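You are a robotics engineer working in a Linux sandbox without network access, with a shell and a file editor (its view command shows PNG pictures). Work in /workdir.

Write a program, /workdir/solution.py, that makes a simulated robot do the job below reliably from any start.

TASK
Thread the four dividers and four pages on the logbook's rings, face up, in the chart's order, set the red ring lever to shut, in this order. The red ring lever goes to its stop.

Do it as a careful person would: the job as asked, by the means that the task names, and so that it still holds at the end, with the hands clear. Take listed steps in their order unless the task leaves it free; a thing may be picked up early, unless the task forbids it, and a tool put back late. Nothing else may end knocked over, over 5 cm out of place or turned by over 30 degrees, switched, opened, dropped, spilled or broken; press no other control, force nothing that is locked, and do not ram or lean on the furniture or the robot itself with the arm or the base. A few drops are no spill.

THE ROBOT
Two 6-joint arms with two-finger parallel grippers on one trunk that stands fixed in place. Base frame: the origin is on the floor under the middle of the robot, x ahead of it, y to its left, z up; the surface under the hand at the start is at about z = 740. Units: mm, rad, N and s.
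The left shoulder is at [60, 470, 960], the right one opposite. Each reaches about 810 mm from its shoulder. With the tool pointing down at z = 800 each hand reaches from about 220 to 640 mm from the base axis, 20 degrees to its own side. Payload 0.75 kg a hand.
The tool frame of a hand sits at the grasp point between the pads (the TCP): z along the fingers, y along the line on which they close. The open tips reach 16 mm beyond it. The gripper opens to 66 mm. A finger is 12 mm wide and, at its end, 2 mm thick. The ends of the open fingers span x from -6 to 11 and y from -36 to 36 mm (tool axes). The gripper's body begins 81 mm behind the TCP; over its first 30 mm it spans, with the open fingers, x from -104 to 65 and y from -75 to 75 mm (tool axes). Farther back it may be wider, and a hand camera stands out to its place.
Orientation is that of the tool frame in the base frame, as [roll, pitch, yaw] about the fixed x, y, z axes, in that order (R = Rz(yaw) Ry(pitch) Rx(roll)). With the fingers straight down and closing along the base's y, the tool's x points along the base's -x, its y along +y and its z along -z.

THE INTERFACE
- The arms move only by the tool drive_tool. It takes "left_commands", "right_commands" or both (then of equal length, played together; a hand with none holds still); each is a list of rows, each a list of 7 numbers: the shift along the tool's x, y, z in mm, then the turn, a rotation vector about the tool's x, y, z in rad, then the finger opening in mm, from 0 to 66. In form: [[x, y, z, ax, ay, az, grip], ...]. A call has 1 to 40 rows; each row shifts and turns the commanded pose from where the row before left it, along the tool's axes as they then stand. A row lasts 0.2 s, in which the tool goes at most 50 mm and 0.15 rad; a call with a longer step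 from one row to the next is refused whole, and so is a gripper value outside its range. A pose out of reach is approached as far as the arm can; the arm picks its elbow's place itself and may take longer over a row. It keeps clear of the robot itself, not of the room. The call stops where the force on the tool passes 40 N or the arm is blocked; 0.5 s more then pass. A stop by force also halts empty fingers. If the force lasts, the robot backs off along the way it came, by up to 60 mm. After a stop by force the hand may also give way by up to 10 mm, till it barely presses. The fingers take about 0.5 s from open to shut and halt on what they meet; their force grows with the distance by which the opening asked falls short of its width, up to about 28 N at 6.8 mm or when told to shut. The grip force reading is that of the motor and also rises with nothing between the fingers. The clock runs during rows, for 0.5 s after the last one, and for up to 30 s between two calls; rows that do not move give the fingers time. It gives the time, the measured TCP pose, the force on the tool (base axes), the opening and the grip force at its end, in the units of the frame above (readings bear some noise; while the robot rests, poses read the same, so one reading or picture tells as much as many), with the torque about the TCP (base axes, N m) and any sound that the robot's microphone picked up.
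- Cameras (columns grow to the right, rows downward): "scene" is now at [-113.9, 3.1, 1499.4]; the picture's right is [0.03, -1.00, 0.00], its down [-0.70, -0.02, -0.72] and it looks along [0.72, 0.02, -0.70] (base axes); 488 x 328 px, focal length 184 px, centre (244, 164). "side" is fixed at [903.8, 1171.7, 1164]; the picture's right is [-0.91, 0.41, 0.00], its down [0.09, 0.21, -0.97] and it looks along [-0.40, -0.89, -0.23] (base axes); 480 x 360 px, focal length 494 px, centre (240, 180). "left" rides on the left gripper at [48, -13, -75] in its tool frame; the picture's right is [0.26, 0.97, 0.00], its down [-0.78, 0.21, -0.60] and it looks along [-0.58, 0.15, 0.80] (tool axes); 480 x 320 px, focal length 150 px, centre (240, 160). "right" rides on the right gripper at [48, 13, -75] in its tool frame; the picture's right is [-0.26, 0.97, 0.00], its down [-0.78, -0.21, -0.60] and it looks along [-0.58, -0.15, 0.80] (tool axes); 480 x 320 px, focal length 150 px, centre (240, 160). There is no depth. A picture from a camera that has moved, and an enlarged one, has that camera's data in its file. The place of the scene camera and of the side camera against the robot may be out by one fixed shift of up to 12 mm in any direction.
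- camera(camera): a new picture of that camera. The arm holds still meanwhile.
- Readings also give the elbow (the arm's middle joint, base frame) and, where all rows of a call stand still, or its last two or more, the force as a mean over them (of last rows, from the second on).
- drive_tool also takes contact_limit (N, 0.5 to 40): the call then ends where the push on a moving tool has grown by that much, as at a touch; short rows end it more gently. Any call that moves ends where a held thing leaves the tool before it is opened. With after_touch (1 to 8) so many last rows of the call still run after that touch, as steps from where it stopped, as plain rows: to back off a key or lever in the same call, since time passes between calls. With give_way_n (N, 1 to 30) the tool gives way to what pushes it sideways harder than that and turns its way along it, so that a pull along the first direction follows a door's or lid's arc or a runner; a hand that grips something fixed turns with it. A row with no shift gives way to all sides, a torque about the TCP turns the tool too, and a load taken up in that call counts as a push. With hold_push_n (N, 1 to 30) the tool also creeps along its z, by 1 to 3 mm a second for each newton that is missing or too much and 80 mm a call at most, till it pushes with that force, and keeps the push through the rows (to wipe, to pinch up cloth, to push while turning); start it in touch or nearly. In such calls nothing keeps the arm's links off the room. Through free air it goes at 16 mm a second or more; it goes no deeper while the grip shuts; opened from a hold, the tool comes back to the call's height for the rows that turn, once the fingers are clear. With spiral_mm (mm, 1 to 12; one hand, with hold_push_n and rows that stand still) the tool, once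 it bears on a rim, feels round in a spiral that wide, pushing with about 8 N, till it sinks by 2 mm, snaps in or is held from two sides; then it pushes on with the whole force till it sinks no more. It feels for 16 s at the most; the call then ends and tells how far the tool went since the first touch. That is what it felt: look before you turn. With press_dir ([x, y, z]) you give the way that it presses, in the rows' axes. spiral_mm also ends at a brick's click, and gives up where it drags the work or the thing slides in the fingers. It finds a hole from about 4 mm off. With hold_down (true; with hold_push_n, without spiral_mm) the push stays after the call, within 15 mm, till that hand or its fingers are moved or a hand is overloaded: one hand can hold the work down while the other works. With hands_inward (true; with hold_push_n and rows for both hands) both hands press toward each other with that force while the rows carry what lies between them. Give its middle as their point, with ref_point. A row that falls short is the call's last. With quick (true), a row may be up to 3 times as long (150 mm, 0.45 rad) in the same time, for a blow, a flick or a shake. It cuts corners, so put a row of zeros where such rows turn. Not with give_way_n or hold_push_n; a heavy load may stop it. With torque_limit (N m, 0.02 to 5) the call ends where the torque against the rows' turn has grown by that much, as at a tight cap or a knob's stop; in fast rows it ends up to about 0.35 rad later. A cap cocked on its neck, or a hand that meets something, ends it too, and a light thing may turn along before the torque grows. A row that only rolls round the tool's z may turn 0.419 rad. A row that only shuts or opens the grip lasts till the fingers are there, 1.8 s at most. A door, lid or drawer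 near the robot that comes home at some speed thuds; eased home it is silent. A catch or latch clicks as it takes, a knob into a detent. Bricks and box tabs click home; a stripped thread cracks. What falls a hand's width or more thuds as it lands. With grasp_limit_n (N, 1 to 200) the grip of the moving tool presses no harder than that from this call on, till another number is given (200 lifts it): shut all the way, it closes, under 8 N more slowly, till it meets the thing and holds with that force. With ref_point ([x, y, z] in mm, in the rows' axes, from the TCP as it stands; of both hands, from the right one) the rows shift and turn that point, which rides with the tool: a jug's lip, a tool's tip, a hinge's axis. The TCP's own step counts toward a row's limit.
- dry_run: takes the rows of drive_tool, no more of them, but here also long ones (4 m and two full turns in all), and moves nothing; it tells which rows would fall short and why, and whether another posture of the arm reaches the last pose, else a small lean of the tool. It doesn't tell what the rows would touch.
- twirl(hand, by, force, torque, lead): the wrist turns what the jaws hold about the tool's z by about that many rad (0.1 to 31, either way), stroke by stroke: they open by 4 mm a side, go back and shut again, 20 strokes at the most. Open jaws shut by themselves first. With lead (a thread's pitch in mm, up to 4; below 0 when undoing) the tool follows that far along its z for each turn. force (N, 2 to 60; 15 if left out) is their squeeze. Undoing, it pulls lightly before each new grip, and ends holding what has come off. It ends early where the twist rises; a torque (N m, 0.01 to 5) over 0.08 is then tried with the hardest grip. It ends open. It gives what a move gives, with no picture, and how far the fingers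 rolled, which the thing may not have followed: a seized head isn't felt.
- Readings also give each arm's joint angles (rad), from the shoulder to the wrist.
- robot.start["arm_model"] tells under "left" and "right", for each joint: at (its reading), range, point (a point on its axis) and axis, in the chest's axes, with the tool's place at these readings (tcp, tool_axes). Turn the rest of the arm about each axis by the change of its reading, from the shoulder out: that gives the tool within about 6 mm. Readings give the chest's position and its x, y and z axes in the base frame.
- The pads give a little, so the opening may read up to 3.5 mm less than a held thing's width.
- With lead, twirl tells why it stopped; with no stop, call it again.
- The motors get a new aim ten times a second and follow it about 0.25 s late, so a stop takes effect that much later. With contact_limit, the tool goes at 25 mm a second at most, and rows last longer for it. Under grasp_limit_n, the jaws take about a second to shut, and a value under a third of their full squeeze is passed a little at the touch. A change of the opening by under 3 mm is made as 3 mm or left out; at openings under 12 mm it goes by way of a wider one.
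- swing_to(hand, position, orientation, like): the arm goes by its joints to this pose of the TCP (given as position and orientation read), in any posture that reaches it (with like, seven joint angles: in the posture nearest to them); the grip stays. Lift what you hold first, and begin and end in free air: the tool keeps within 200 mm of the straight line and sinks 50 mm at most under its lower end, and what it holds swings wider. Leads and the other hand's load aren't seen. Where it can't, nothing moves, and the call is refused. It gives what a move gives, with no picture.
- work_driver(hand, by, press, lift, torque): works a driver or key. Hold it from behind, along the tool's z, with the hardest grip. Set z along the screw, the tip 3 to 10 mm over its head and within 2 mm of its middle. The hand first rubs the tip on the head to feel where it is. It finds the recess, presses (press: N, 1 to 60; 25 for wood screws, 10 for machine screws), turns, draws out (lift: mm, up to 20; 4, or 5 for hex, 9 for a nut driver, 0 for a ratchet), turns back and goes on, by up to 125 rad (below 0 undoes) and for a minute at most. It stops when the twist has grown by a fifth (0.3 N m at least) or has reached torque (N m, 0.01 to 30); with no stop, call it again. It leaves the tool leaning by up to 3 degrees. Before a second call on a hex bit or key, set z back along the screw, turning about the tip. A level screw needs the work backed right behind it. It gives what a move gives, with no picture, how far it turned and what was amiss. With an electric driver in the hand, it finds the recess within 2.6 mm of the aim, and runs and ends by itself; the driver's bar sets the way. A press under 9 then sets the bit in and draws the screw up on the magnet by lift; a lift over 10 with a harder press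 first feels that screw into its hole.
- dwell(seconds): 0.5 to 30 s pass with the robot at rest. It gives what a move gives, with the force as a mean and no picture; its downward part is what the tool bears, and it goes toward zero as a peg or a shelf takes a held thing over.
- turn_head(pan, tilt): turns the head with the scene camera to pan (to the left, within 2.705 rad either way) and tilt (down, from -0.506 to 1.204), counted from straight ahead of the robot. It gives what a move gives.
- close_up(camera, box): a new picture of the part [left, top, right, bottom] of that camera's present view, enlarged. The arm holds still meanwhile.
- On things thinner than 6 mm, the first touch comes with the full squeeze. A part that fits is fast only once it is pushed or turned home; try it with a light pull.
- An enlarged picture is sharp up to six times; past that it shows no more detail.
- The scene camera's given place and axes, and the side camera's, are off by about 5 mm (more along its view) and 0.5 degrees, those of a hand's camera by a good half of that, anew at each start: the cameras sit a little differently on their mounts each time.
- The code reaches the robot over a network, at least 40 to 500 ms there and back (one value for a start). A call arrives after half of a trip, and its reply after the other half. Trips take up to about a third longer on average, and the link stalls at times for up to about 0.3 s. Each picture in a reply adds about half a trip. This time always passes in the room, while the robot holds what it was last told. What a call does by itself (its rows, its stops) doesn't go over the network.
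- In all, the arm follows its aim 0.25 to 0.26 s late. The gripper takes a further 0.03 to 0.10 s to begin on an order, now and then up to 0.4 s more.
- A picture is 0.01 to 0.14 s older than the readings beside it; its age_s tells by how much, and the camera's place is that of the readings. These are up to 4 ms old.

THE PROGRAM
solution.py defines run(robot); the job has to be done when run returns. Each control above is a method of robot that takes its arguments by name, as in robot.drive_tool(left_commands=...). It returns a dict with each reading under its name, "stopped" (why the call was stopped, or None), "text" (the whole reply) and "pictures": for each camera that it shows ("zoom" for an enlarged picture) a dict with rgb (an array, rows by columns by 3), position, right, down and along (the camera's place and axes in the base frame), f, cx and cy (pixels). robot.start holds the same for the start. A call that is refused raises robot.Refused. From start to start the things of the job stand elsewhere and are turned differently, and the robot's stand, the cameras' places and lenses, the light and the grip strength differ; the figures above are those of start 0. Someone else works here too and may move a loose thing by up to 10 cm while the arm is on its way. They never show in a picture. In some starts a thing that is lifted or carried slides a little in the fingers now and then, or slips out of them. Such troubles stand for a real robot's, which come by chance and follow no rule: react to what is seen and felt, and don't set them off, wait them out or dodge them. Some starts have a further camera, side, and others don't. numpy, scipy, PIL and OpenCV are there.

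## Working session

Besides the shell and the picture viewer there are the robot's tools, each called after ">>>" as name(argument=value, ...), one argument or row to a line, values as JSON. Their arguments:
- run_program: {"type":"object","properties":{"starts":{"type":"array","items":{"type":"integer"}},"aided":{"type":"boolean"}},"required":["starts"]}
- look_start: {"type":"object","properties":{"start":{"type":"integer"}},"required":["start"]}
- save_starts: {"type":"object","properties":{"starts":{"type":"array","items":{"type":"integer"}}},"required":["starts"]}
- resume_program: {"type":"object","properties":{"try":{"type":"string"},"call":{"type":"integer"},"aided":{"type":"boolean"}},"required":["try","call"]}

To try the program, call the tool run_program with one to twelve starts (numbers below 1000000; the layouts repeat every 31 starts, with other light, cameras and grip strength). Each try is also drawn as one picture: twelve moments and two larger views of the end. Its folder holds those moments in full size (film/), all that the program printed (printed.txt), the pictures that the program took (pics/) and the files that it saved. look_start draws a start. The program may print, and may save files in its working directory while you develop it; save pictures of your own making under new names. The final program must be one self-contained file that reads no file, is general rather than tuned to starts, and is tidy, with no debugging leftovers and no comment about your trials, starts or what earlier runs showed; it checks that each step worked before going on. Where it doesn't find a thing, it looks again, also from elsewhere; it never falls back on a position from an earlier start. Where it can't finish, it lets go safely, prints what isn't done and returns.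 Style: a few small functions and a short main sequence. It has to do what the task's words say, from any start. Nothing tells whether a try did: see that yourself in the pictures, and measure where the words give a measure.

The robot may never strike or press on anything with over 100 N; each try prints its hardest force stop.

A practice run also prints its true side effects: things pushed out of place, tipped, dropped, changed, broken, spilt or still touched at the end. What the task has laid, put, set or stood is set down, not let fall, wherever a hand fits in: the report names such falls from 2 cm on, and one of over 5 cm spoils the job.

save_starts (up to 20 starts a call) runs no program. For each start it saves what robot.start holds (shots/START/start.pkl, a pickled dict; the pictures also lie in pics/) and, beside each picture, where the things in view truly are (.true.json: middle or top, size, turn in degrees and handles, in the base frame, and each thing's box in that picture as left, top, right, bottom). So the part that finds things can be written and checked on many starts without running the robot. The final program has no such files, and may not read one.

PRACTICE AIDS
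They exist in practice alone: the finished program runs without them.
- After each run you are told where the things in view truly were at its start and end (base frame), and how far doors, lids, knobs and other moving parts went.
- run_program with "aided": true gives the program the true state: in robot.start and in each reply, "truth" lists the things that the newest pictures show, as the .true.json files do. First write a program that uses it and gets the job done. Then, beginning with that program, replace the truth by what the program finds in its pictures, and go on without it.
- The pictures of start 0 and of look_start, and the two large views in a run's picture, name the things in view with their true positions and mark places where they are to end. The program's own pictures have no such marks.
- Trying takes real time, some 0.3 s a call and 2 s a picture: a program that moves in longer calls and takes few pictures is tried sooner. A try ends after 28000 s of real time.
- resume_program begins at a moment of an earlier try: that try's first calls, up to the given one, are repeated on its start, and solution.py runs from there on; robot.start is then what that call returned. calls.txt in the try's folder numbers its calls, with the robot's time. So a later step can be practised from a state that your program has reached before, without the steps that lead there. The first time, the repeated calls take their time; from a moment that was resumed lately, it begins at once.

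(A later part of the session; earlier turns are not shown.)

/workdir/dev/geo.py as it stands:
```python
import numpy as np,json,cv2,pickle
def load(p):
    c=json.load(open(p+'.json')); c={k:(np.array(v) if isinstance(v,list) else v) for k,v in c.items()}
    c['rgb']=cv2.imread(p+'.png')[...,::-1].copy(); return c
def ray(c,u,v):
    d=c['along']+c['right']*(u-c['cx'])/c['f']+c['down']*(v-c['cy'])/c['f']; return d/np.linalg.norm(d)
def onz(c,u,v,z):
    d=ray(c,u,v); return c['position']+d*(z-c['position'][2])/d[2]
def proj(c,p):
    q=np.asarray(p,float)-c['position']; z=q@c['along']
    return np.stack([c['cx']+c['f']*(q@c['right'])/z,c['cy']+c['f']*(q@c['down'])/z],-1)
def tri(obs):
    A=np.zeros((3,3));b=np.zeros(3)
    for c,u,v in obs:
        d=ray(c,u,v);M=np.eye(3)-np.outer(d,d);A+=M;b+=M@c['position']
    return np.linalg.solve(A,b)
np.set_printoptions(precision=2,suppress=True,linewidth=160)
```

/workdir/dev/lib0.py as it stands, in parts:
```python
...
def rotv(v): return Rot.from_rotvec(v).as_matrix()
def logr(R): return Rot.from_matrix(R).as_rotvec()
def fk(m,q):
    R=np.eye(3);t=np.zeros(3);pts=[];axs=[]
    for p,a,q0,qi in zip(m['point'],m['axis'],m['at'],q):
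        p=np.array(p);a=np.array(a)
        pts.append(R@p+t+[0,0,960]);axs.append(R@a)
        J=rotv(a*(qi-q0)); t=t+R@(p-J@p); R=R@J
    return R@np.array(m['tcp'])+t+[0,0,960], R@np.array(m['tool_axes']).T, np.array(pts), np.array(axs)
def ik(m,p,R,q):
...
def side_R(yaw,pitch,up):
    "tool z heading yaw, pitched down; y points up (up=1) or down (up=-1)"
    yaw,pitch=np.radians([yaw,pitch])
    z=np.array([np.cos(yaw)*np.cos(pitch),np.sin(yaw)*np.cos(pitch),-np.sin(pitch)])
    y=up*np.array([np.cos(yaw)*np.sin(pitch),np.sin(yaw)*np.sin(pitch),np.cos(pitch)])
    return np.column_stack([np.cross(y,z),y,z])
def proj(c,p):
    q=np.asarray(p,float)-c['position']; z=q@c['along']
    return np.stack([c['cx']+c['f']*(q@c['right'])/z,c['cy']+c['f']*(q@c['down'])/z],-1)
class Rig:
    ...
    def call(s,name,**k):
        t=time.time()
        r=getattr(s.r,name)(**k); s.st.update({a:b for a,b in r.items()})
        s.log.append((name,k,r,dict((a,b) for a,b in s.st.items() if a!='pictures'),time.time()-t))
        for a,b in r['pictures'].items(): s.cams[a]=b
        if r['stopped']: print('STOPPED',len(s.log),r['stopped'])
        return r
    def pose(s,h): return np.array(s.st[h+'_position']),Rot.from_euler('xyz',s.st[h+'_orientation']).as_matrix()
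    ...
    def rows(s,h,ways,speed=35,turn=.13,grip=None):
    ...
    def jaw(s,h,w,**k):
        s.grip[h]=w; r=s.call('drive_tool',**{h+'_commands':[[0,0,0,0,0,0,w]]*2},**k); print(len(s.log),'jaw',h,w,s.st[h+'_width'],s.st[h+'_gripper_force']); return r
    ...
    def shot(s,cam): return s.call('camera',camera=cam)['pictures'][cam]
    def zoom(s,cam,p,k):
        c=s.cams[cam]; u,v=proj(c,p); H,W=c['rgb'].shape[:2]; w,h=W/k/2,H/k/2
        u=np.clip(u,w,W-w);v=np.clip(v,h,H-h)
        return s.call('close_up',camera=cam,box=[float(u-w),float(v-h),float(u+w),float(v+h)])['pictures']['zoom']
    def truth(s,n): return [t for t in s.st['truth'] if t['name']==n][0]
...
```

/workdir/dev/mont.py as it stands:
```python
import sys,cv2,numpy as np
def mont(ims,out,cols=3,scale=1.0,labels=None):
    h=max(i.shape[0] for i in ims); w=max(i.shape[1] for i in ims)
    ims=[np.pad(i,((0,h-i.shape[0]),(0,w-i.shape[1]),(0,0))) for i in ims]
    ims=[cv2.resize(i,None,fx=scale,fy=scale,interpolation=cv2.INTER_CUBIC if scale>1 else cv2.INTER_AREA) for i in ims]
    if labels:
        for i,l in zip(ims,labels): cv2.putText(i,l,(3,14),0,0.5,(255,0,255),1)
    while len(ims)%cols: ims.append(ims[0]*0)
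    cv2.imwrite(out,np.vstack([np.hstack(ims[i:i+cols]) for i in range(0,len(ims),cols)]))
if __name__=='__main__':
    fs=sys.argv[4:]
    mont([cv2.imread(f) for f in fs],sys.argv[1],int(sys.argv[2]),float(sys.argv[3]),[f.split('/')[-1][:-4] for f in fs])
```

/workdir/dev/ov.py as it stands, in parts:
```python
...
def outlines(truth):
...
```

View /tmp/a.png

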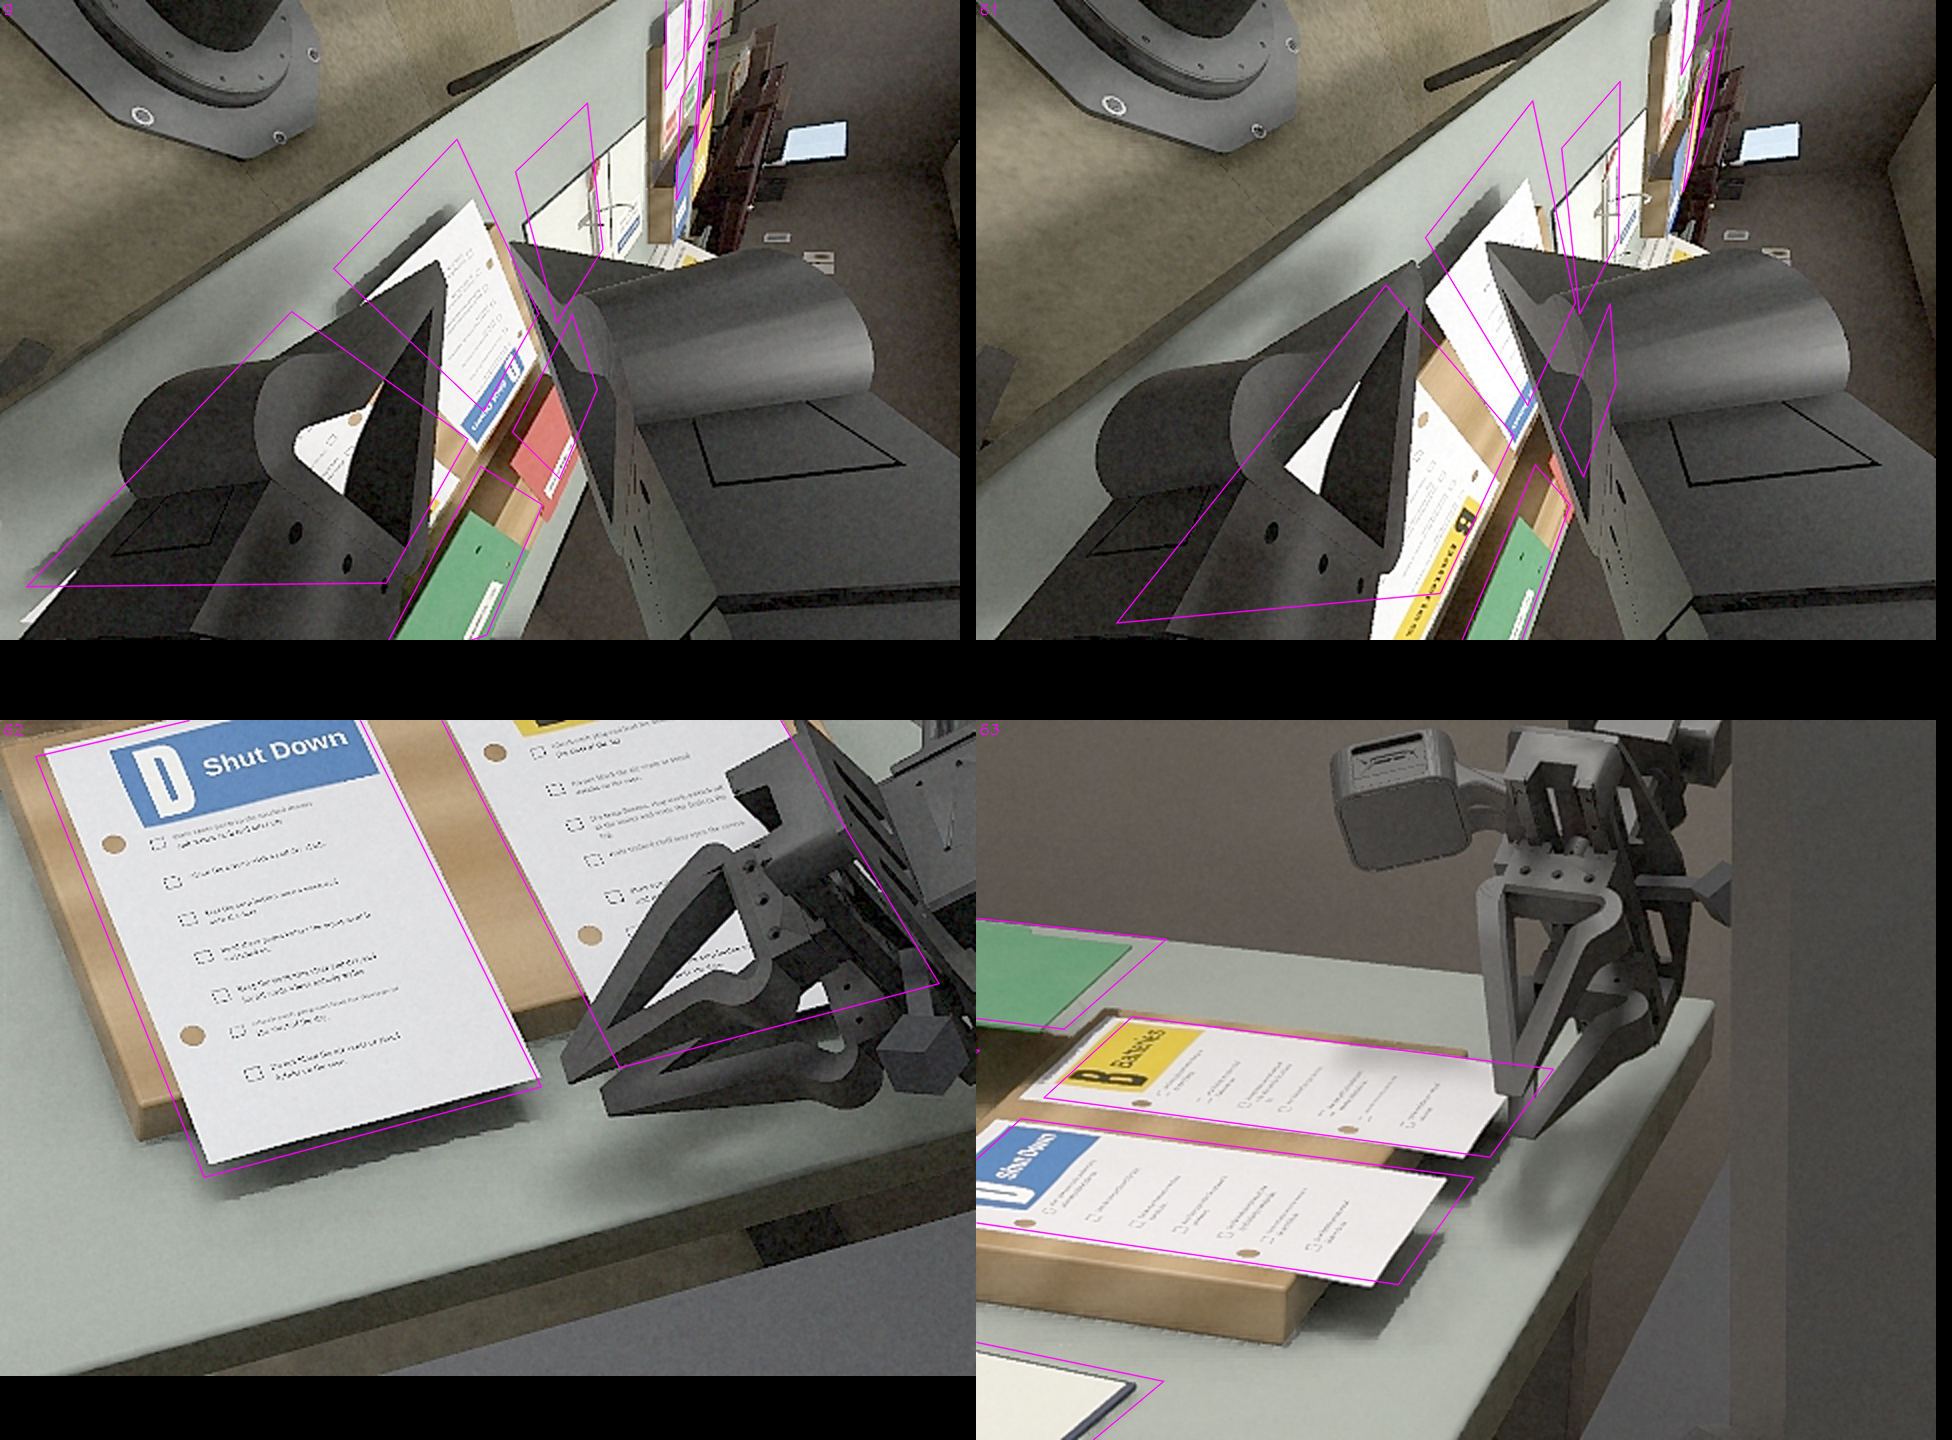

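```bash
cd /workdir; cat > /tmp/t.py <<'E'
import sys; sys.path.insert(0,'dev')
from lib0 import *
from ov import outlines
log=pickle.load(open('runs/004_start1/log.pkl','rb'))
def pnp(c,P,U):
    def cam(x):
        R=rotv(x[:3]); d=dict(c); d['position']=c['position']+x[3:]
        for k in('right','down','along'): d[k]=R@c[k]
        return d
    r=least_squares(lambda x:(proj(cam(x),P)-U).ravel(),np.zeros(6),x_scale=[.01]*3+[1]*3); return r.x,r.fun
for i,U in((9,{(294,-204,761):(473,200),(465,-312,762):(475,450),(465,-204,762):(538,345),(294,-312,761.5):(361,304),'b':(522,228),(461.5,-350,787):(470,511),(482.5,-306,787):(510,462)}),
           (61,{(294,-204,761):(1527-976,178),(294,-312,761.5):(1426-976,294),(465,-312,762):(1514-976,448),'b':(1553-976,212),(461.5,-350,787):(1519-976,517),(465,-338,762):(1499-976,482)})):
    l=log[i-1];c=l[2]['pictures']['right'];st=l[3]
    b=[o for o in outlines(st['truth']) if o[0,2]==742.5][0]; b=b[np.argmin(b[:,0]+b[:,1])]
    P=np.array([b if k=='b' else k for k in U],float)
    x,f=pnp(c,P,np.array(list(U.values()))/2)
    p=np.array(st['right_position']);R=Rot.from_euler('xyz',st['right_orientation']).as_matrix()
    print(np.degrees(x[:3]),x[3:],f,'tool axes',np.degrees(R.T@x[:3]),'tcp err',rotv(x[:3])@(p-c['position'])+c['position']+x[3:]-p)
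    print(R.T@(c['position']-p),R.T@c['right'],R.T@c['down'],R.T@c['along'])
    t,Q,pts,ax=fk(st['arm_model']['right'],st['right_joint angles']);print(t-p,ax)
E
python3 /tmp/t.py
```

```text
[1.   0.26 7.91] [-15.87  -8.27   0.62] [ 1.04 -0.78  1.04 -0.9  -1.75  5.1  -1.2   0.29 -0.4  -1.14  1.32 -2.3  -0.03  0.82] tool axes [-0.8   6.52 -4.52] tcp err [-21.68   0.49   1.06]
[ 48.5   12.46 -73.66] [-0.26  0.97 -0.  ] [-0.77 -0.21 -0.6 ] [-0.58 -0.15  0.8 ]
[0.07 0.31 0.13] [[ 0.    0.    1.  ]
 [-0.04  1.    0.  ]
 [ 0.    0.    0.  ]
 [-0.04  1.   -0.  ]
 [ 0.36  0.01 -0.93]
 [-0.93 -0.06 -0.36]
 [ 0.2   0.76 -0.62]]
[0.96 0.66 7.24] [-13.4    0.94   4.75] [ 0.16 -0.15 -0.14  0.02 -0.22  1.5  -0.02 -0.    0.47 -1.01 -0.26 -0.15] tool axes [-0.72  6.28 -3.72] tcp err [-19.13   9.1    4.76]
[ 48.65  12.51 -73.67] [-0.26  0.97 -0.  ] [-0.78 -0.21 -0.6 ] [-0.58 -0.15  0.8 ]
[ 0.43 -0.19  0.18] [[ 0.    0.    1.  ]
 [ 0.12  0.99  0.  ]
 [ 0.    0.    0.  ]
 [ 0.12  0.99 -0.  ]
 [ 0.1  -0.01 -1.  ]
 [-0.98  0.18 -0.1 ]
 [ 0.21  0.76 -0.61]]
```

```bash
cd /workdir; cat > dev/lib1.py <<'E'
def down_R(yaw,lean=0):
    return rotv([0,0,np.radians(yaw)])@rotv([0,np.radians(lean),0])@np.diag([-1.,1,-1])
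class Rig2(Rig):
    def __init__(s,robot):
        Rig.__init__(s,robot); s.cmd={h:s.pose(h) for h in('left','right')}
    def through(s,h,ways,speed=35,turn=.13,grip=None,**k):
        p0,R0=s.cmd[h]; rows=[]
        if grip is not None: s.grip[h]=grip
        for p,R in ways:
            p=np.array(p,float)
            w=logr(R0.T@R); n=int(max(1,np.ceil(np.linalg.norm(p-p0)/speed),np.ceil(np.linalg.norm(w)/turn)))
            for i in range(n):
                rows.append([*map(float,(R0@rotv(w*i/n)).T@(p-p0)/n),*map(float,w/n),float(s.grip[h])])
            p0,R0=p,R
        for j in range(0,len(rows),40):
            r=s.call('drive_tool',**{h+'_commands':rows[j:j+40]},**k)
            if r['stopped']: break
        s.cmd[h]=(p0,R0) if not r['stopped'] else s.pose(h)
        a,B=s.pose(h)
        qc=ik(s.model[h],p0,R0,s.q(h))[0]; qm=ik(s.model[h],a,B,s.q(h))[0]
        print(len(s.log),h,'to',p0,'err',a-p0,np.degrees(logr(B@R0.T)),'dq',np.delete(qm-qc,2)*1000,'F',s.st[h+'_force'],'w',s.st[h+'_width'],'q',np.delete(qm,2))
        return r
    def solve(s,h,p,R):
        best=None
        for q3 in(0,1.5,-1.5):
            q,e=ik(s.model[h],np.array(p,float),R,[.4,.3,0,1.8,q3,1.,-q3])
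            if e<1 and q[5]>0: return q
        raise ValueError('no ik')
    def jmove(s,h,p,R,**k):
        q0=ik(s.model[h],*s.cmd[h],s.q(h))[0];q1=s.solve(h,p,R)
        for n in range(1,80):
            ways=[fk(s.model[h],q0+(q1-q0)*i/n)[:2] for i in range(n+1)]
            if all(np.linalg.norm(a[0]-b[0])<44 and np.linalg.norm(logr(a[1].T@b[1]))<.14 for a,b in zip(ways,ways[1:])): break
        return s.through(h,ways[1:-1]+[(p,R)]*2,speed=49,turn=.149,**k)
def run(robot):
    g=Rig2(robot)
    try: exp(g)
    finally: pickle.dump(g.log,open('log.pkl','wb'))
E
cat > dev/e2.py <<'E'
def exp(g):
    b=np.array(g.truth('logbook binder')['centre'])
    g.call('turn_head',pan=0,tilt=0.87); g.shot('scene')
    rng=np.random.default_rng(0)
    park={'left':([330,470,1050],down_R(0)),'right':([330,-470,1050],down_R(0))}
    for h in park: g.jmove(h,*park[h])
    g.shot('scene')
    for n in('shut down page','start up page'):
        c=np.array(g.truth(n)['centre']); g.zoom('scene',c+[85,67*np.sign(c[1]),10],3.3)
    g.zoom('scene',b+[0,60,0],4.5); g.zoom('scene',[780,30,870],3)
    for h,s,n in(('right',1,'shut down page'),('left',-1,'start up page')):
        c=np.array(g.truth(n)['centre'])
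        poses=[(c+[40,-s*60,170],down_R(0,10)),(c+[40,-s*60,170],down_R(s*60,10)),(c+[60,-s*60,140],down_R(-s*30,20)),
               (c+[-70,-s*150,110],side_R(s*75,45,s)),(c+[-70,-s*50,100],side_R(s*75,38,s)),(c+[-70,-s*50,100],side_R(s*85,38,s)),(c+[-70,-s*50,100],side_R(s*75,38,s)),(c+[-70,-s*50,100],side_R(s*65,38,s)),(c+[-70,-s*50,100],side_R(s*75,38,s)),
               (c+[100,-s*50,120],side_R(s*75,38,s)),(c+[100,-s*50,120],side_R(s*45,38,s)),
               (b+[-40,50-s*110,130],side_R(s*80,40,s)),(b+[0,50-s*30,150],down_R(s*60,0)),(b+[0,50-s*30,150],down_R(0,10)),(b+[20,35,90],down_R(0,10))]
        for p,R in poses:
            try: g.jmove(h,p,R)
            except ValueError: print('skip',p); continue
            g.shot(h)
        for dx in(-40,40): g.zoom(h,b+[dx,40,0],3)
        g.jmove(h,b+[0,20,120],down_R(0,0))
        for w in(66,40,20,0):
            g.jaw(h,w); g.shot(h)
        g.call('close_up',camera=h,box=[180,90,300,170])
        g.jaw(h,66)
        g.jmove(h,*park[h])
E
cat dev/lib0.py dev/lib1.py dev/e2.py > solution.py
```

```text
(no output)
```

>>> run_program(
  starts=[1,0,3],
  aided=true,
)

```text
start 1: the program crashed; ended at 78 s after 75 calls; force stops 0; side effects: none; picture: runs/005_start1/film.png
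truly, at the start (base frame, mm): blue divider middle [564.0, 289.0, 786.0], turned -91.0 degrees; shut down page middle [380.0, -254.0, 762.0], its own corners [[294.0, -204.0, 761.0], [294.0, -312.0, 762.0], [465.0, -312.0, 762.0], [465.0, -204.0, 762.0]], 100% lying open; green divider middle [547.0, -414.0, 786.0], turned -90.0 degrees; cameras page middle [380.0, 436.0, 762.0], its own corners [[295.0, 486.0, 761.0], [295.0, 378.0, 761.0], [466.0, 378.0, 762.0], [466.0, 486.0, 762.0]], 100% lying open; yellow divider middle [547.0, 438.0, 786.0], turned -87.0 degrees; batteries page middle [380.0, -388.0, 762.0], its own corners [[294.0, -338.0, 761.0], [294.0, -446.0, 761.0], [465.0, -446.0, 762.0], [465.0, -338.0, 762.0]], 100% lying open; red divider middle [568.0, -250.0, 786.0], turned -90.0 degrees; start up page middle [380.0, 302.0, 762.0], its own corners [[295.0, 352.0, 761.0], [295.0, 244.0, 761.0], [466.0, 244.0, 762.0], [466.0, 352.0, 762.0]], 100% lying open; logbook binder middle [458.0, -73.0, 756.0], turned -97.0 degrees; red ring lever middle [380.0, 1.0, 751.0], turned to 45.0 degrees (shut 0.0, open 45.0); logbook ring bow middle [467.0, 4.0, 774.0], turned to 45.0 degrees (shut 0.0, open 45.0); logbook spine middle [470.0, 30.0, 741.0], turned to -0.0 degrees (shut 90.0, open 0.0); logbook front cover middle [482.0, 131.0, 741.0], turned to -0.0 degrees (shut 90.0, open 0.0)
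truly, at the end (base frame, mm): blue divider middle [564.0, 289.0, 786.0], turned -91.0 degrees; shut down page middle [380.0, -254.0, 762.0], its own corners [[294.0, -204.0, 761.0], [294.0, -312.0, 762.0], [465.0, -312.0, 762.0], [465.0, -204.0, 762.0]], 100% lying open; green divider middle [547.0, -414.0, 786.0], turned -90.0 degrees; cameras page middle [380.0, 436.0, 762.0], its own corners [[295.0, 486.0, 761.0], [295.0, 378.0, 761.0], [466.0, 378.0, 762.0], [466.0, 486.0, 762.0]], 100% lying open; yellow divider middle [547.0, 438.0, 786.0], turned -87.0 degrees; batteries page middle [380.0, -388.0, 762.0], its own corners [[294.0, -338.0, 761.0], [294.0, -446.0, 761.0], [465.0, -446.0, 762.0], [465.0, -338.0, 762.0]], 100% lying open; red divider middle [568.0, -250.0, 786.0], turned -90.0 degrees; start up page middle [380.0, 302.0, 762.0], its own corners [[295.0, 352.0, 761.0], [295.0, 244.0, 761.0], [466.0, 244.0, 762.0], [466.0, 352.0, 762.0]], 100% lying open; logbook binder middle [458.0, -73.0, 756.0], turned -97.0 degrees; red ring lever middle [380.0, 1.0, 751.0], turned to 45.0 degrees (shut 0.0, open 45.0); logbook ring bow middle [467.0, 4.0, 774.0], turned to 45.0 degrees (shut 0.0, open 45.0); logbook front cover middle [482.0, 131.0, 741.0], turned to -0.0 degrees (shut 90.0, open 0.0); logbook spine middle [470.0, 30.0, 741.0], turned to -0.0 degrees (shut 90.0, open 0.0); filing chart middle [783.0, 136.0, 873.0], turned -91.0 degrees
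truly, parts that move: red ring lever turns from 0 (shut) to 45 (open) degrees: 45 at the start, 45 to 45 on the way, 45 at the end; logbook ring bow turns from 0 (shut) to 45 (open) degrees: 45 at the start, 45 to 45 on the way, 45 at the end; logbook spine turns from 90 (shut) to 0 (open) degrees: -0 at the start, -0 to -0 on the way, -0 at the end; logbook front cover turns from 90 (shut) to 0 (open) degrees: -0 at the start, -0 to -0 on the way, -0 at the end; hole punch lever turns from 0 (shut) to 16 (open) degrees: -0 at the start, -0 to -0 on the way, -0 at the end
1.7  0.6] [-0.54  0.02 -0.23] dq [ 1.37 -7.98 12.05  8.51 -3.77 -7.46] F [-6.3, 0.7, -0.7] w 66.1 q [0.17 0.39 1.61 0.23 1.42 0.62]
56 left to [310. 452. 872.] err [ 0.8 -3.1 -1.7] [-1.39  0.93 -0.11] dq [ 5.35 23.69 -7.79  9.19 13.39  2.51] F [4.4, 3.1, -2.7] w 66.1 q [-0.5   0.06  2.48  0.9   1.09 -0.87]
58 left to [310. 352. 862.] err [ 3.8 -1.3  5.3] [-0.79 -0.8  -0.13] dq [-0.39 -6.03 -9.84  4.43 16.04  0.42] F [1.6, 0.9, 3.2] w 66.1 q [-0.16  0.07  2.61  1.33  0.96 -1.  ]
60 left to [310. 352. 862.] err [-1.7 -2.5  2. ] [-0.79 -0.18  0.02] dq [  2.05  -3.82   8.08  14.09   8.48 -10.68] F [-3.5, -1.9, 2.5] w 66.1 q [-0.16  0.13  2.53  1.17  1.04 -1.  ]
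62 left to [310. 352. 862.] err [-0.3 -2.7 -1.7] [-1.12  0.65 -0.06] dq [  2.19  21.54  -2.55  14.41  13.83 -10.11] F [3.3, 1.5, -4.0] w 66.1 q [-0.16  0.09  2.61  1.34  0.96 -1.01]
64 left to [310. 352. 862.] err [ 0.  -2.6 -1.4] [-1.36  0.89 -0.2 ] dq [-1.06 24.81 -6.79  4.73 21.52 -0.67] F [3.4, 0.6, -4.3] w 66.1 q [-0.13  0.04  2.7   1.53  0.87 -1.03]
66 left to [310. 352. 862.] err [-2.3 -3.   1.9] [-0.65  0.    0.1 ] dq [ 6.08 -6.77  9.72 13.9   6.29 -3.29] F [-3.8, -0.3, 2.3] w 66.1 q [-0.16  0.07  2.63  1.34  0.95 -1.01]
68 left to [480. 352. 882.] err [-2.8  0.2  0.9] [-0.99  0.15  0.28] dq [ -6.31  -3.27  13.56  17.63   9.54 -12.68] F [-5.5, -0.4, 0.8] w 66.1 q [-0.1   0.38  1.98  1.17  1.02 -0.61]
70 left to [480. 352. 882.] err [-0.5 -2.  -8.3] [-0.93  1.34 -0.11] dq [-0.86 27.98 -6.04  3.9  14.7   5.04] F [5.7, 1.3, -3.2] w 66.1 q [ 0.02  0.24  2.25  1.69  0.6  -0.67]
72 left to [418.  87. 886.] err [-2.7  1.3  0.5] [-0.69  0.29  0.18] dq [ -1.98  -6.53  16.8   31.6    4.26 -25.71] F [-4.4, 3.8, 0.5] w 66.1 q [ 0.61  0.41  1.87  1.36  0.6  -0.3 ]
skip [458.   7. 906.]
skip [458.   7. 906.]
skip [478. -38. 846.]
Traceback (most recent call last):
  File "solution.py", line 117, in run
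    try: exp(g)
         ~~~^^^
  File "solution.py", line 140, in exp
    g.jmove(h,b+[0,20,120],down_R(0,0))
    ~~~~~~~^^^^^^^^^^^^^^^^^^^^^^^^^^^^
  File "solution.py", line 110, in jmove
    q0=ik(s.model[h],*s.cmd[h],s.q(h))[0];q1=s.solve(h,p,R)
                                             ~~~~~~~^^^^^^^
  File "solution.py", line 108, in solve
    raise ValueError('no ik')
ValueError: no ik

start 0: the program crashed; ended at 90 s after 77 calls; force stops 0; side effects: none; picture: runs/005_start0/film.png
truly, at the start (base frame, mm): blue divider middle [500.0, 218.0, 786.0], turned -88.0 degrees; shut down page middle [330.0, -304.0, 762.0], its own corners [[244.0, -254.0, 761.0], [244.0, -362.0, 762.0], [415.0, -362.0, 762.0], [415.0, -254.0, 762.0]], 100% lying open; green divider middle [505.0, -462.0, 786.0], turned -82.0 degrees; cameras page middle [330.0, 386.0, 762.0], its own corners [[245.0, 436.0, 761.0], [245.0, 328.0, 761.0], [416.0, 328.0, 762.0], [416.0, 436.0, 762.0]], 100% lying open; yellow divider middle [518.0, 390.0, 786.0], turned -90.0 degrees; batteries page middle [330.0, -438.0, 762.0], its own corners [[244.0, -388.0, 761.0], [244.0, -496.0, 761.0], [415.0, -496.0, 762.0], [415.0, -388.0, 762.0]], 100% lying open; red divider middle [506.0, -278.0, 786.0], turned -83.0 degrees; start up page middle [330.0, 252.0, 762.0], its own corners [[245.0, 302.0, 761.0], [245.0, 194.0, 761.0], [416.0, 194.0, 762.0], [416.0, 302.0, 762.0]], 100% lying open; logbook binder middle [457.0, -108.0, 756.0], turned -90.0 degrees; red ring lever middle [371.0, -43.0, 751.0], turned to 45.0 degrees (shut 0.0, open 45.0); logbook ring bow middle [457.0, -31.0, 774.0], turned to 45.0 degrees (shut 0.0, open 45.0); logbook front cover middle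 [458.0, 98.0, 741.0], turned to -0.0 degrees (shut 90.0, open 0.0); logbook spine middle [458.0, -5.0, 741.0], turned to -0.0 degrees (shut 90.0, open 0.0); filing chart middle [750.0, 4.0, 873.0], turned -98.0 degrees
truly, at the end (base frame, mm): blue divider middle [500.0, 218.0, 786.0], turned -88.0 degrees; shut down page middle [330.0, -304.0, 762.0], its own corners [[244.0, -254.0, 761.0], [244.0, -362.0, 762.0], [415.0, -362.0, 762.0], [415.0, -254.0, 762.0]], 100% lying open; green divider middle [505.0, -462.0, 786.0], turned -82.0 degrees; cameras page middle [330.0, 386.0, 762.0], its own corners [[245.0, 436.0, 761.0], [245.0, 328.0, 761.0], [416.0, 328.0, 762.0], [416.0, 436.0, 762.0]], 100% lying open; yellow divider middle [518.0, 390.0, 786.0], turned -90.0 degrees; batteries page middle [330.0, -438.0, 762.0], its own corners [[244.0, -388.0, 761.0], [244.0, -496.0, 761.0], [415.0, -496.0, 762.0], [415.0, -388.0, 762.0]], 100% lying open; red divider middle [506.0, -278.0, 786.0], turned -83.0 degrees; start up page middle [330.0, 252.0, 762.0], its own corners [[245.0, 302.0, 761.0], [245.0, 194.0, 761.0], [416.0, 194.0, 762.0], [416.0, 302.0, 762.0]], 100% lying open; logbook binder middle [457.0, -108.0, 756.0], turned -90.0 degrees; red ring lever middle [371.0, -43.0, 751.0], turned to 45.0 degrees (shut 0.0, open 45.0); logbook ring bow middle [457.0, -31.0, 774.0], turned to 45.0 degrees (shut 0.0, open 45.0); logbook front cover middle [458.0, 98.0, 741.0], turned to -0.0 degrees (shut 90.0, open 0.0); logbook spine middle [458.0, -5.0, 741.0], turned to -0.0 degrees (shut 90.0, open 0.0); filing chart middle [750.0, 4.0, 873.0], turned -98.0 degrees
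truly, parts that move: red ring lever turns from 0 (shut) to 45 (open) degrees: 45 at the start, 45 to 45 on the way, 45 at the end; logbook ring bow turns from 0 (shut) to 45 (open) degrees: 45 at the start, 45 to 45 on the way, 45 at the end; logbook front cover turns from 90 (shut) to 0 (open) degrees: -0 at the start, -0 to -0 on the way, -0 at the end; logbook spine turns from 90 (shut) to 0 (open) degrees: -0 at the start, -0 to -0 on the way, -0 at the end; hole punch lever turns from 0 (shut) to 16 (open) degrees: -0 at the start, -0 to -0 on the way, -0 at the end
9  -0.12 -0.49] dq [  0.31 -12.61   7.77  12.16   2.01 -14.38] F [-3.5, 1.8, 0.2] w 66.1 q [0.31 0.28 1.77 0.28 1.33 0.72]
58 left to [260. 402. 872.] err [ 1.9 -2.9  0.9] [-1.13  0.65 -0.41] dq [  8.84  19.16 -12.49   6.81  15.25   4.14] F [3.5, 0.9, -2.7] w 66.1 q [-0.39 -0.13  2.7   0.99  1.01 -0.87]
60 left to [260. 302. 862.] err [ 2.  -2.4  6.4] [-1.06 -0.7   0.21] dq [  1.98 -17.93  -1.64   6.51  13.38   8.08] F [1.3, 0.7, 2.9] w 66.1 q [ 0.1  -0.06  2.79  1.61  0.84 -1.06]
62 left to [260. 302. 862.] err [-2.5 -2.2  3.2] [-0.83 -0.36  0.07] dq [  3.57 -11.98  11.44  16.62   9.56 -10.62] F [-4.1, -0.6, 1.7] w 66.1 q [ 0.06  0.01  2.72  1.4   0.93 -1.05]
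64 left to [260. 302. 862.] err [ 0.5 -2.6  0.5] [-1.16  0.34 -0.12] dq [ -0.61  17.52  -4.06  13.09  20.58 -11.75] F [3.9, -0.1, -3.1] w 66.1 q [ 0.1  -0.03  2.79  1.61  0.85 -1.08]
66 left to [260. 302. 862.] err [ 1.2 -2.   1.2] [-0.9   0.02  0.02] dq [-0.69 10.17 -3.45  9.64 16.7  -6.13] F [4.7, 0.5, -2.3] w 66.1 q [ 0.19 -0.1   2.87  1.89  0.75 -1.12]
68 left to [260. 302. 862.] err [-3.1 -2.2  2.4] [-0.93 -0.07  0.22] dq [ 4.84 -8.35 12.87 20.38 11.86 -9.39] F [-4.2, -0.6, 1.7] w 66.1 q [ 0.1  -0.05  2.81  1.62  0.84 -1.08]
70 left to [430. 302. 882.] err [-2.2 -3.7  0. ] [-0.71 -0.01  0.1 ] dq [  7.27  -0.26  10.32  24.09   0.64 -14.72] F [-5.1, 0.0, 0.3] w 66.1 q [ 0.06  0.26  2.18  1.32  0.9  -0.68]
72 left to [430. 302. 882.] err [-0.1 -1.4 -5.7] [-0.85  1.01 -0.1 ] dq [-4.12 23.25 -4.48 -0.79 18.7   7.01] F [3.8, 0.0, -3.7] w 66.1 q [ 0.21  0.14  2.41  1.99  0.51 -0.84]
74 left to [417.  52. 886.] err [1.9 5.3 3.8] [-0.37 -0.18  0.4 ] dq [-11.58 -14.2   13.9   11.71   3.52 -14.24] F [-4.7, 3.3, 0.8] w 66.1 q [ 0.67  0.46  1.78  1.3   0.56 -0.19]
skip [457. -28. 906.]
skip [457. -28. 906.]
skip [477. -73. 846.]
Traceback (most recent call last):
  File "solution.py", line 117, in run
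    try: exp(g)
         ~~~^^^
  File "solution.py", line 140, in exp
    g.jmove(h,b+[0,20,120],down_R(0,0))
    ~~~~~~~^^^^^^^^^^^^^^^^^^^^^^^^^^^^
  File "solution.py", line 110, in jmove
    q0=ik(s.model[h],*s.cmd[h],s.q(h))[0];q1=s.solve(h,p,R)
                                             ~~~~~~~^^^^^^^
  File "solution.py", line 108, in solve
    raise ValueError('no ik')
ValueError: no ik

start 3: the program crashed; ended at 31 s after 35 calls; force stops 0; side effects: none; picture: runs/005_start3/film.png
truly, at the start (base frame, mm): blue divider middle [565.0, 286.0, 786.0], turned -91.0 degrees; shut down page middle [380.0, -254.0, 762.0], its own corners [[295.0, -204.0, 761.0], [294.0, -312.0, 762.0], [465.0, -312.0, 762.0], [465.0, -204.0, 762.0]], 100% lying open; green divider middle [558.0, -407.0, 786.0], turned -91.0 degrees; cameras page middle [380.0, 436.0, 762.0], its own corners [[295.0, 486.0, 761.0], [295.0, 378.0, 761.0], [465.0, 378.0, 762.0], [465.0, 486.0, 762.0]], 100% lying open; yellow divider middle [564.0, 455.0, 786.0], turned -87.0 degrees; batteries page middle [380.0, -388.0, 762.0], its own corners [[295.0, -338.0, 761.0], [295.0, -446.0, 761.0], [465.0, -446.0, 762.0], [465.0, -338.0, 762.0]], 100% lying open; red divider middle [569.0, -247.0, 786.0], turned -91.0 degrees; start up page middle [380.0, 302.0, 762.0], its own corners [[295.0, 352.0, 761.0], [295.0, 244.0, 761.0], [465.0, 244.0, 762.0], [465.0, 352.0, 762.0]], 100% lying open; logbook binder middle [510.0, -64.0, 756.0], turned -88.0 degrees; red ring lever middle [420.0, -3.0, 751.0], turned to 45.0 degrees (shut 0.0, open 45.0); logbook ring bow middle [507.0, 13.0, 774.0], turned to 45.0 degrees (shut 0.0, open 45.0); logbook spine middle [506.0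, 39.0, 741.0], turned to -0.0 degrees (shut 90.0, open 0.0); logbook front cover middle [502.0, 141.0, 741.0], turned to -0.0 degrees (shut 90.0, open 0.0)
truly, at the end (base frame, mm): blue divider middle [565.0, 286.0, 786.0], turned -91.0 degrees; shut down page middle [380.0, -254.0, 762.0], its own corners [[295.0, -204.0, 761.0], [294.0, -312.0, 762.0], [465.0, -312.0, 762.0], [465.0, -204.0, 762.0]], 100% lying open; green divider middle [558.0, -407.0, 786.0], turned -91.0 degrees; cameras page middle [380.0, 436.0, 762.0], its own corners [[295.0, 486.0, 761.0], [295.0, 378.0, 761.0], [465.0, 378.0, 762.0], [465.0, 486.0, 762.0]], 100% lying open; yellow divider middle [564.0, 455.0, 786.0], turned -87.0 degrees; batteries page middle [380.0, -388.0, 762.0], its own corners [[295.0, -338.0, 761.0], [295.0, -446.0, 761.0], [465.0, -446.0, 762.0], [465.0, -338.0, 762.0]], 100% lying open; red divider middle [569.0, -247.0, 786.0], turned -91.0 degrees; start up page middle [380.0, 302.0, 762.0], its own corners [[295.0, 352.0, 761.0], [295.0, 244.0, 761.0], [465.0, 244.0, 762.0], [465.0, 352.0, 762.0]], 100% lying open; logbook binder middle [510.0, -64.0, 756.0], turned -88.0 degrees; red ring lever middle [420.0, -3.0, 751.0], turned to 45.0 degrees (shut 0.0, open 45.0); logbook ring bow middle [507.0, 13.0, 774.0], turned to 45.0 degrees (shut 0.0, open 45.0); logbook spine middle [506.0, 39.0, 741.0], turned to -0.0 degrees (shut 90.0, open 0.0); logbook front cover middle [502.0, 141.0, 741.0], turned to -0.0 degrees (shut 90.0, open 0.0); filing chart middle [805.0, -27.0, 873.0], turned -94.0 degrees
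truly, parts that move: red ring lever turns from 0 (shut) to 45 (open) degrees: 45 at the start, 45 to 45 on the way, 45 at the end; logbook ring bow turns from 0 (shut) to 45 (open) degrees: 45 at the start, 45 to 45 on the way, 45 at the end; logbook spine turns from 90 (shut) to 0 (open) degrees: -0 at the start, -0 to -0 on the way, -0 at the end; logbook front cover turns from 90 (shut) to 0 (open) degrees: -0 at the start, -0 to -0 on the way, -0 at the end
0.6 ] dq [ 1.61 -7.54 -0.94  2.54  1.77 -9.95] F [-3.4, -0.5, 1.2] w 66.0 q [0.27 0.42 1.54 0.25 1.42 0.71]
16 right to [ 310. -404.  872.] err [ 0.6  4.2 -2.4] [1.13 0.65 0.12] dq [ 9.09 23.15 -3.01 19.3   5.86 -8.88] F [4.5, -2.2, -2.9] w 66.0 q [-0.31  0.01  2.55  1.04  0.98 -0.83]
18 right to [ 310. -304.  862.] err [2.6 0.8 4.5] [ 0.49 -0.84 -0.1 ] dq [ -0.91 -10.3   -3.08   5.95   6.28  -2.85] F [-0.3, -0.3, 2.2] w 66.0 q [ 0.07  0.06  2.62  1.52  0.85 -0.99]
20 right to [ 310. -304.  862.] err [-0.9  1.1  3.4] [ 0.46 -0.67 -0.13] dq [  1.15 -13.63   8.72  12.46   3.2  -10.05] F [-3.1, 0.7, 1.1] w 66.0 q [ 0.04  0.11  2.54  1.33  0.94 -0.97]
22 right to [ 310. -304.  862.] err [ 0.4  1.3 -0.9] [0.66 0.48 0.07] dq [-1.19 13.86 -4.64  4.96 11.82 -2.98] F [3.8, -0.6, -3.8] w 66.0 q [ 0.06  0.08  2.62  1.52  0.86 -0.99]
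24 right to [ 310. -304.  862.] err [ 0.5  1.3 -0.8] [ 0.38  0.39 -0.13] dq [ 2.75  8.95 -3.2   6.28  4.6   1.74] F [4.3, -1.6, -3.3] w 66.0 q [ 0.13  0.02  2.71  1.78  0.75 -1.04]
26 right to [ 310. -304.  862.] err [-1.   1.7  4.3] [ 0.14 -0.57  0.07] dq [  7.13 -20.05   5.06   1.76  -0.78   6.51] F [-3.9, 0.4, 2.4] w 66.0 q [ 0.07  0.05  2.63  1.52  0.84 -0.98]
28 right to [ 480. -304.  882.] err [0.5 1.2 3.6] [ 0.2  -0.35 -0.1 ] dq [ 2.27 -7.7   0.55  4.42 -0.24  1.29] F [-4.5, 0.8, 1.9] w 66.0 q [ 0.04  0.37  1.97  1.23  0.93 -0.56]
30 right to [ 480. -304.  882.] err [ 1.3  1.1 -7.7] [0.49 1.05 0.22] dq [ -3.35  27.82 -11.56  -5.5   12.99   7.91] F [4.7, 0.2, -3.1] w 66.0 q [ 0.17  0.26  2.23  1.82  0.5  -0.69]
32 right to [ 470. -124.  886.] err [ 1.9 -1.5  4.3] [ 0.19 -0.56 -0.4 ] dq [-3.14 -9.93  3.06  3.15 -4.89 -2.6 ] F [-5.3, -2.7, 0.7] w 66.0 q [ 0.47  0.48  1.74  1.22  0.71 -0.25]
skip [510. -44. 906.]
skip [510. -44. 906.]
skip [530. -29. 846.]
Traceback (most recent call last):
  File "solution.py", line 117, in run
    try: exp(g)
         ~~~^^^
  File "solution.py", line 140, in exp
    g.jmove(h,b+[0,20,120],down_R(0,0))
    ~~~~~~~^^^^^^^^^^^^^^^^^^^^^^^^^^^^
  File "solution.py", line 110, in jmove
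    q0=ik(s.model[h],*s.cmd[h],s.q(h))[0];q1=s.solve(h,p,R)
                                             ~~~~~~~^^^^^^^
  File "solution.py", line 108, in solve
    raise ValueError('no ik')
ValueError: no ik
```

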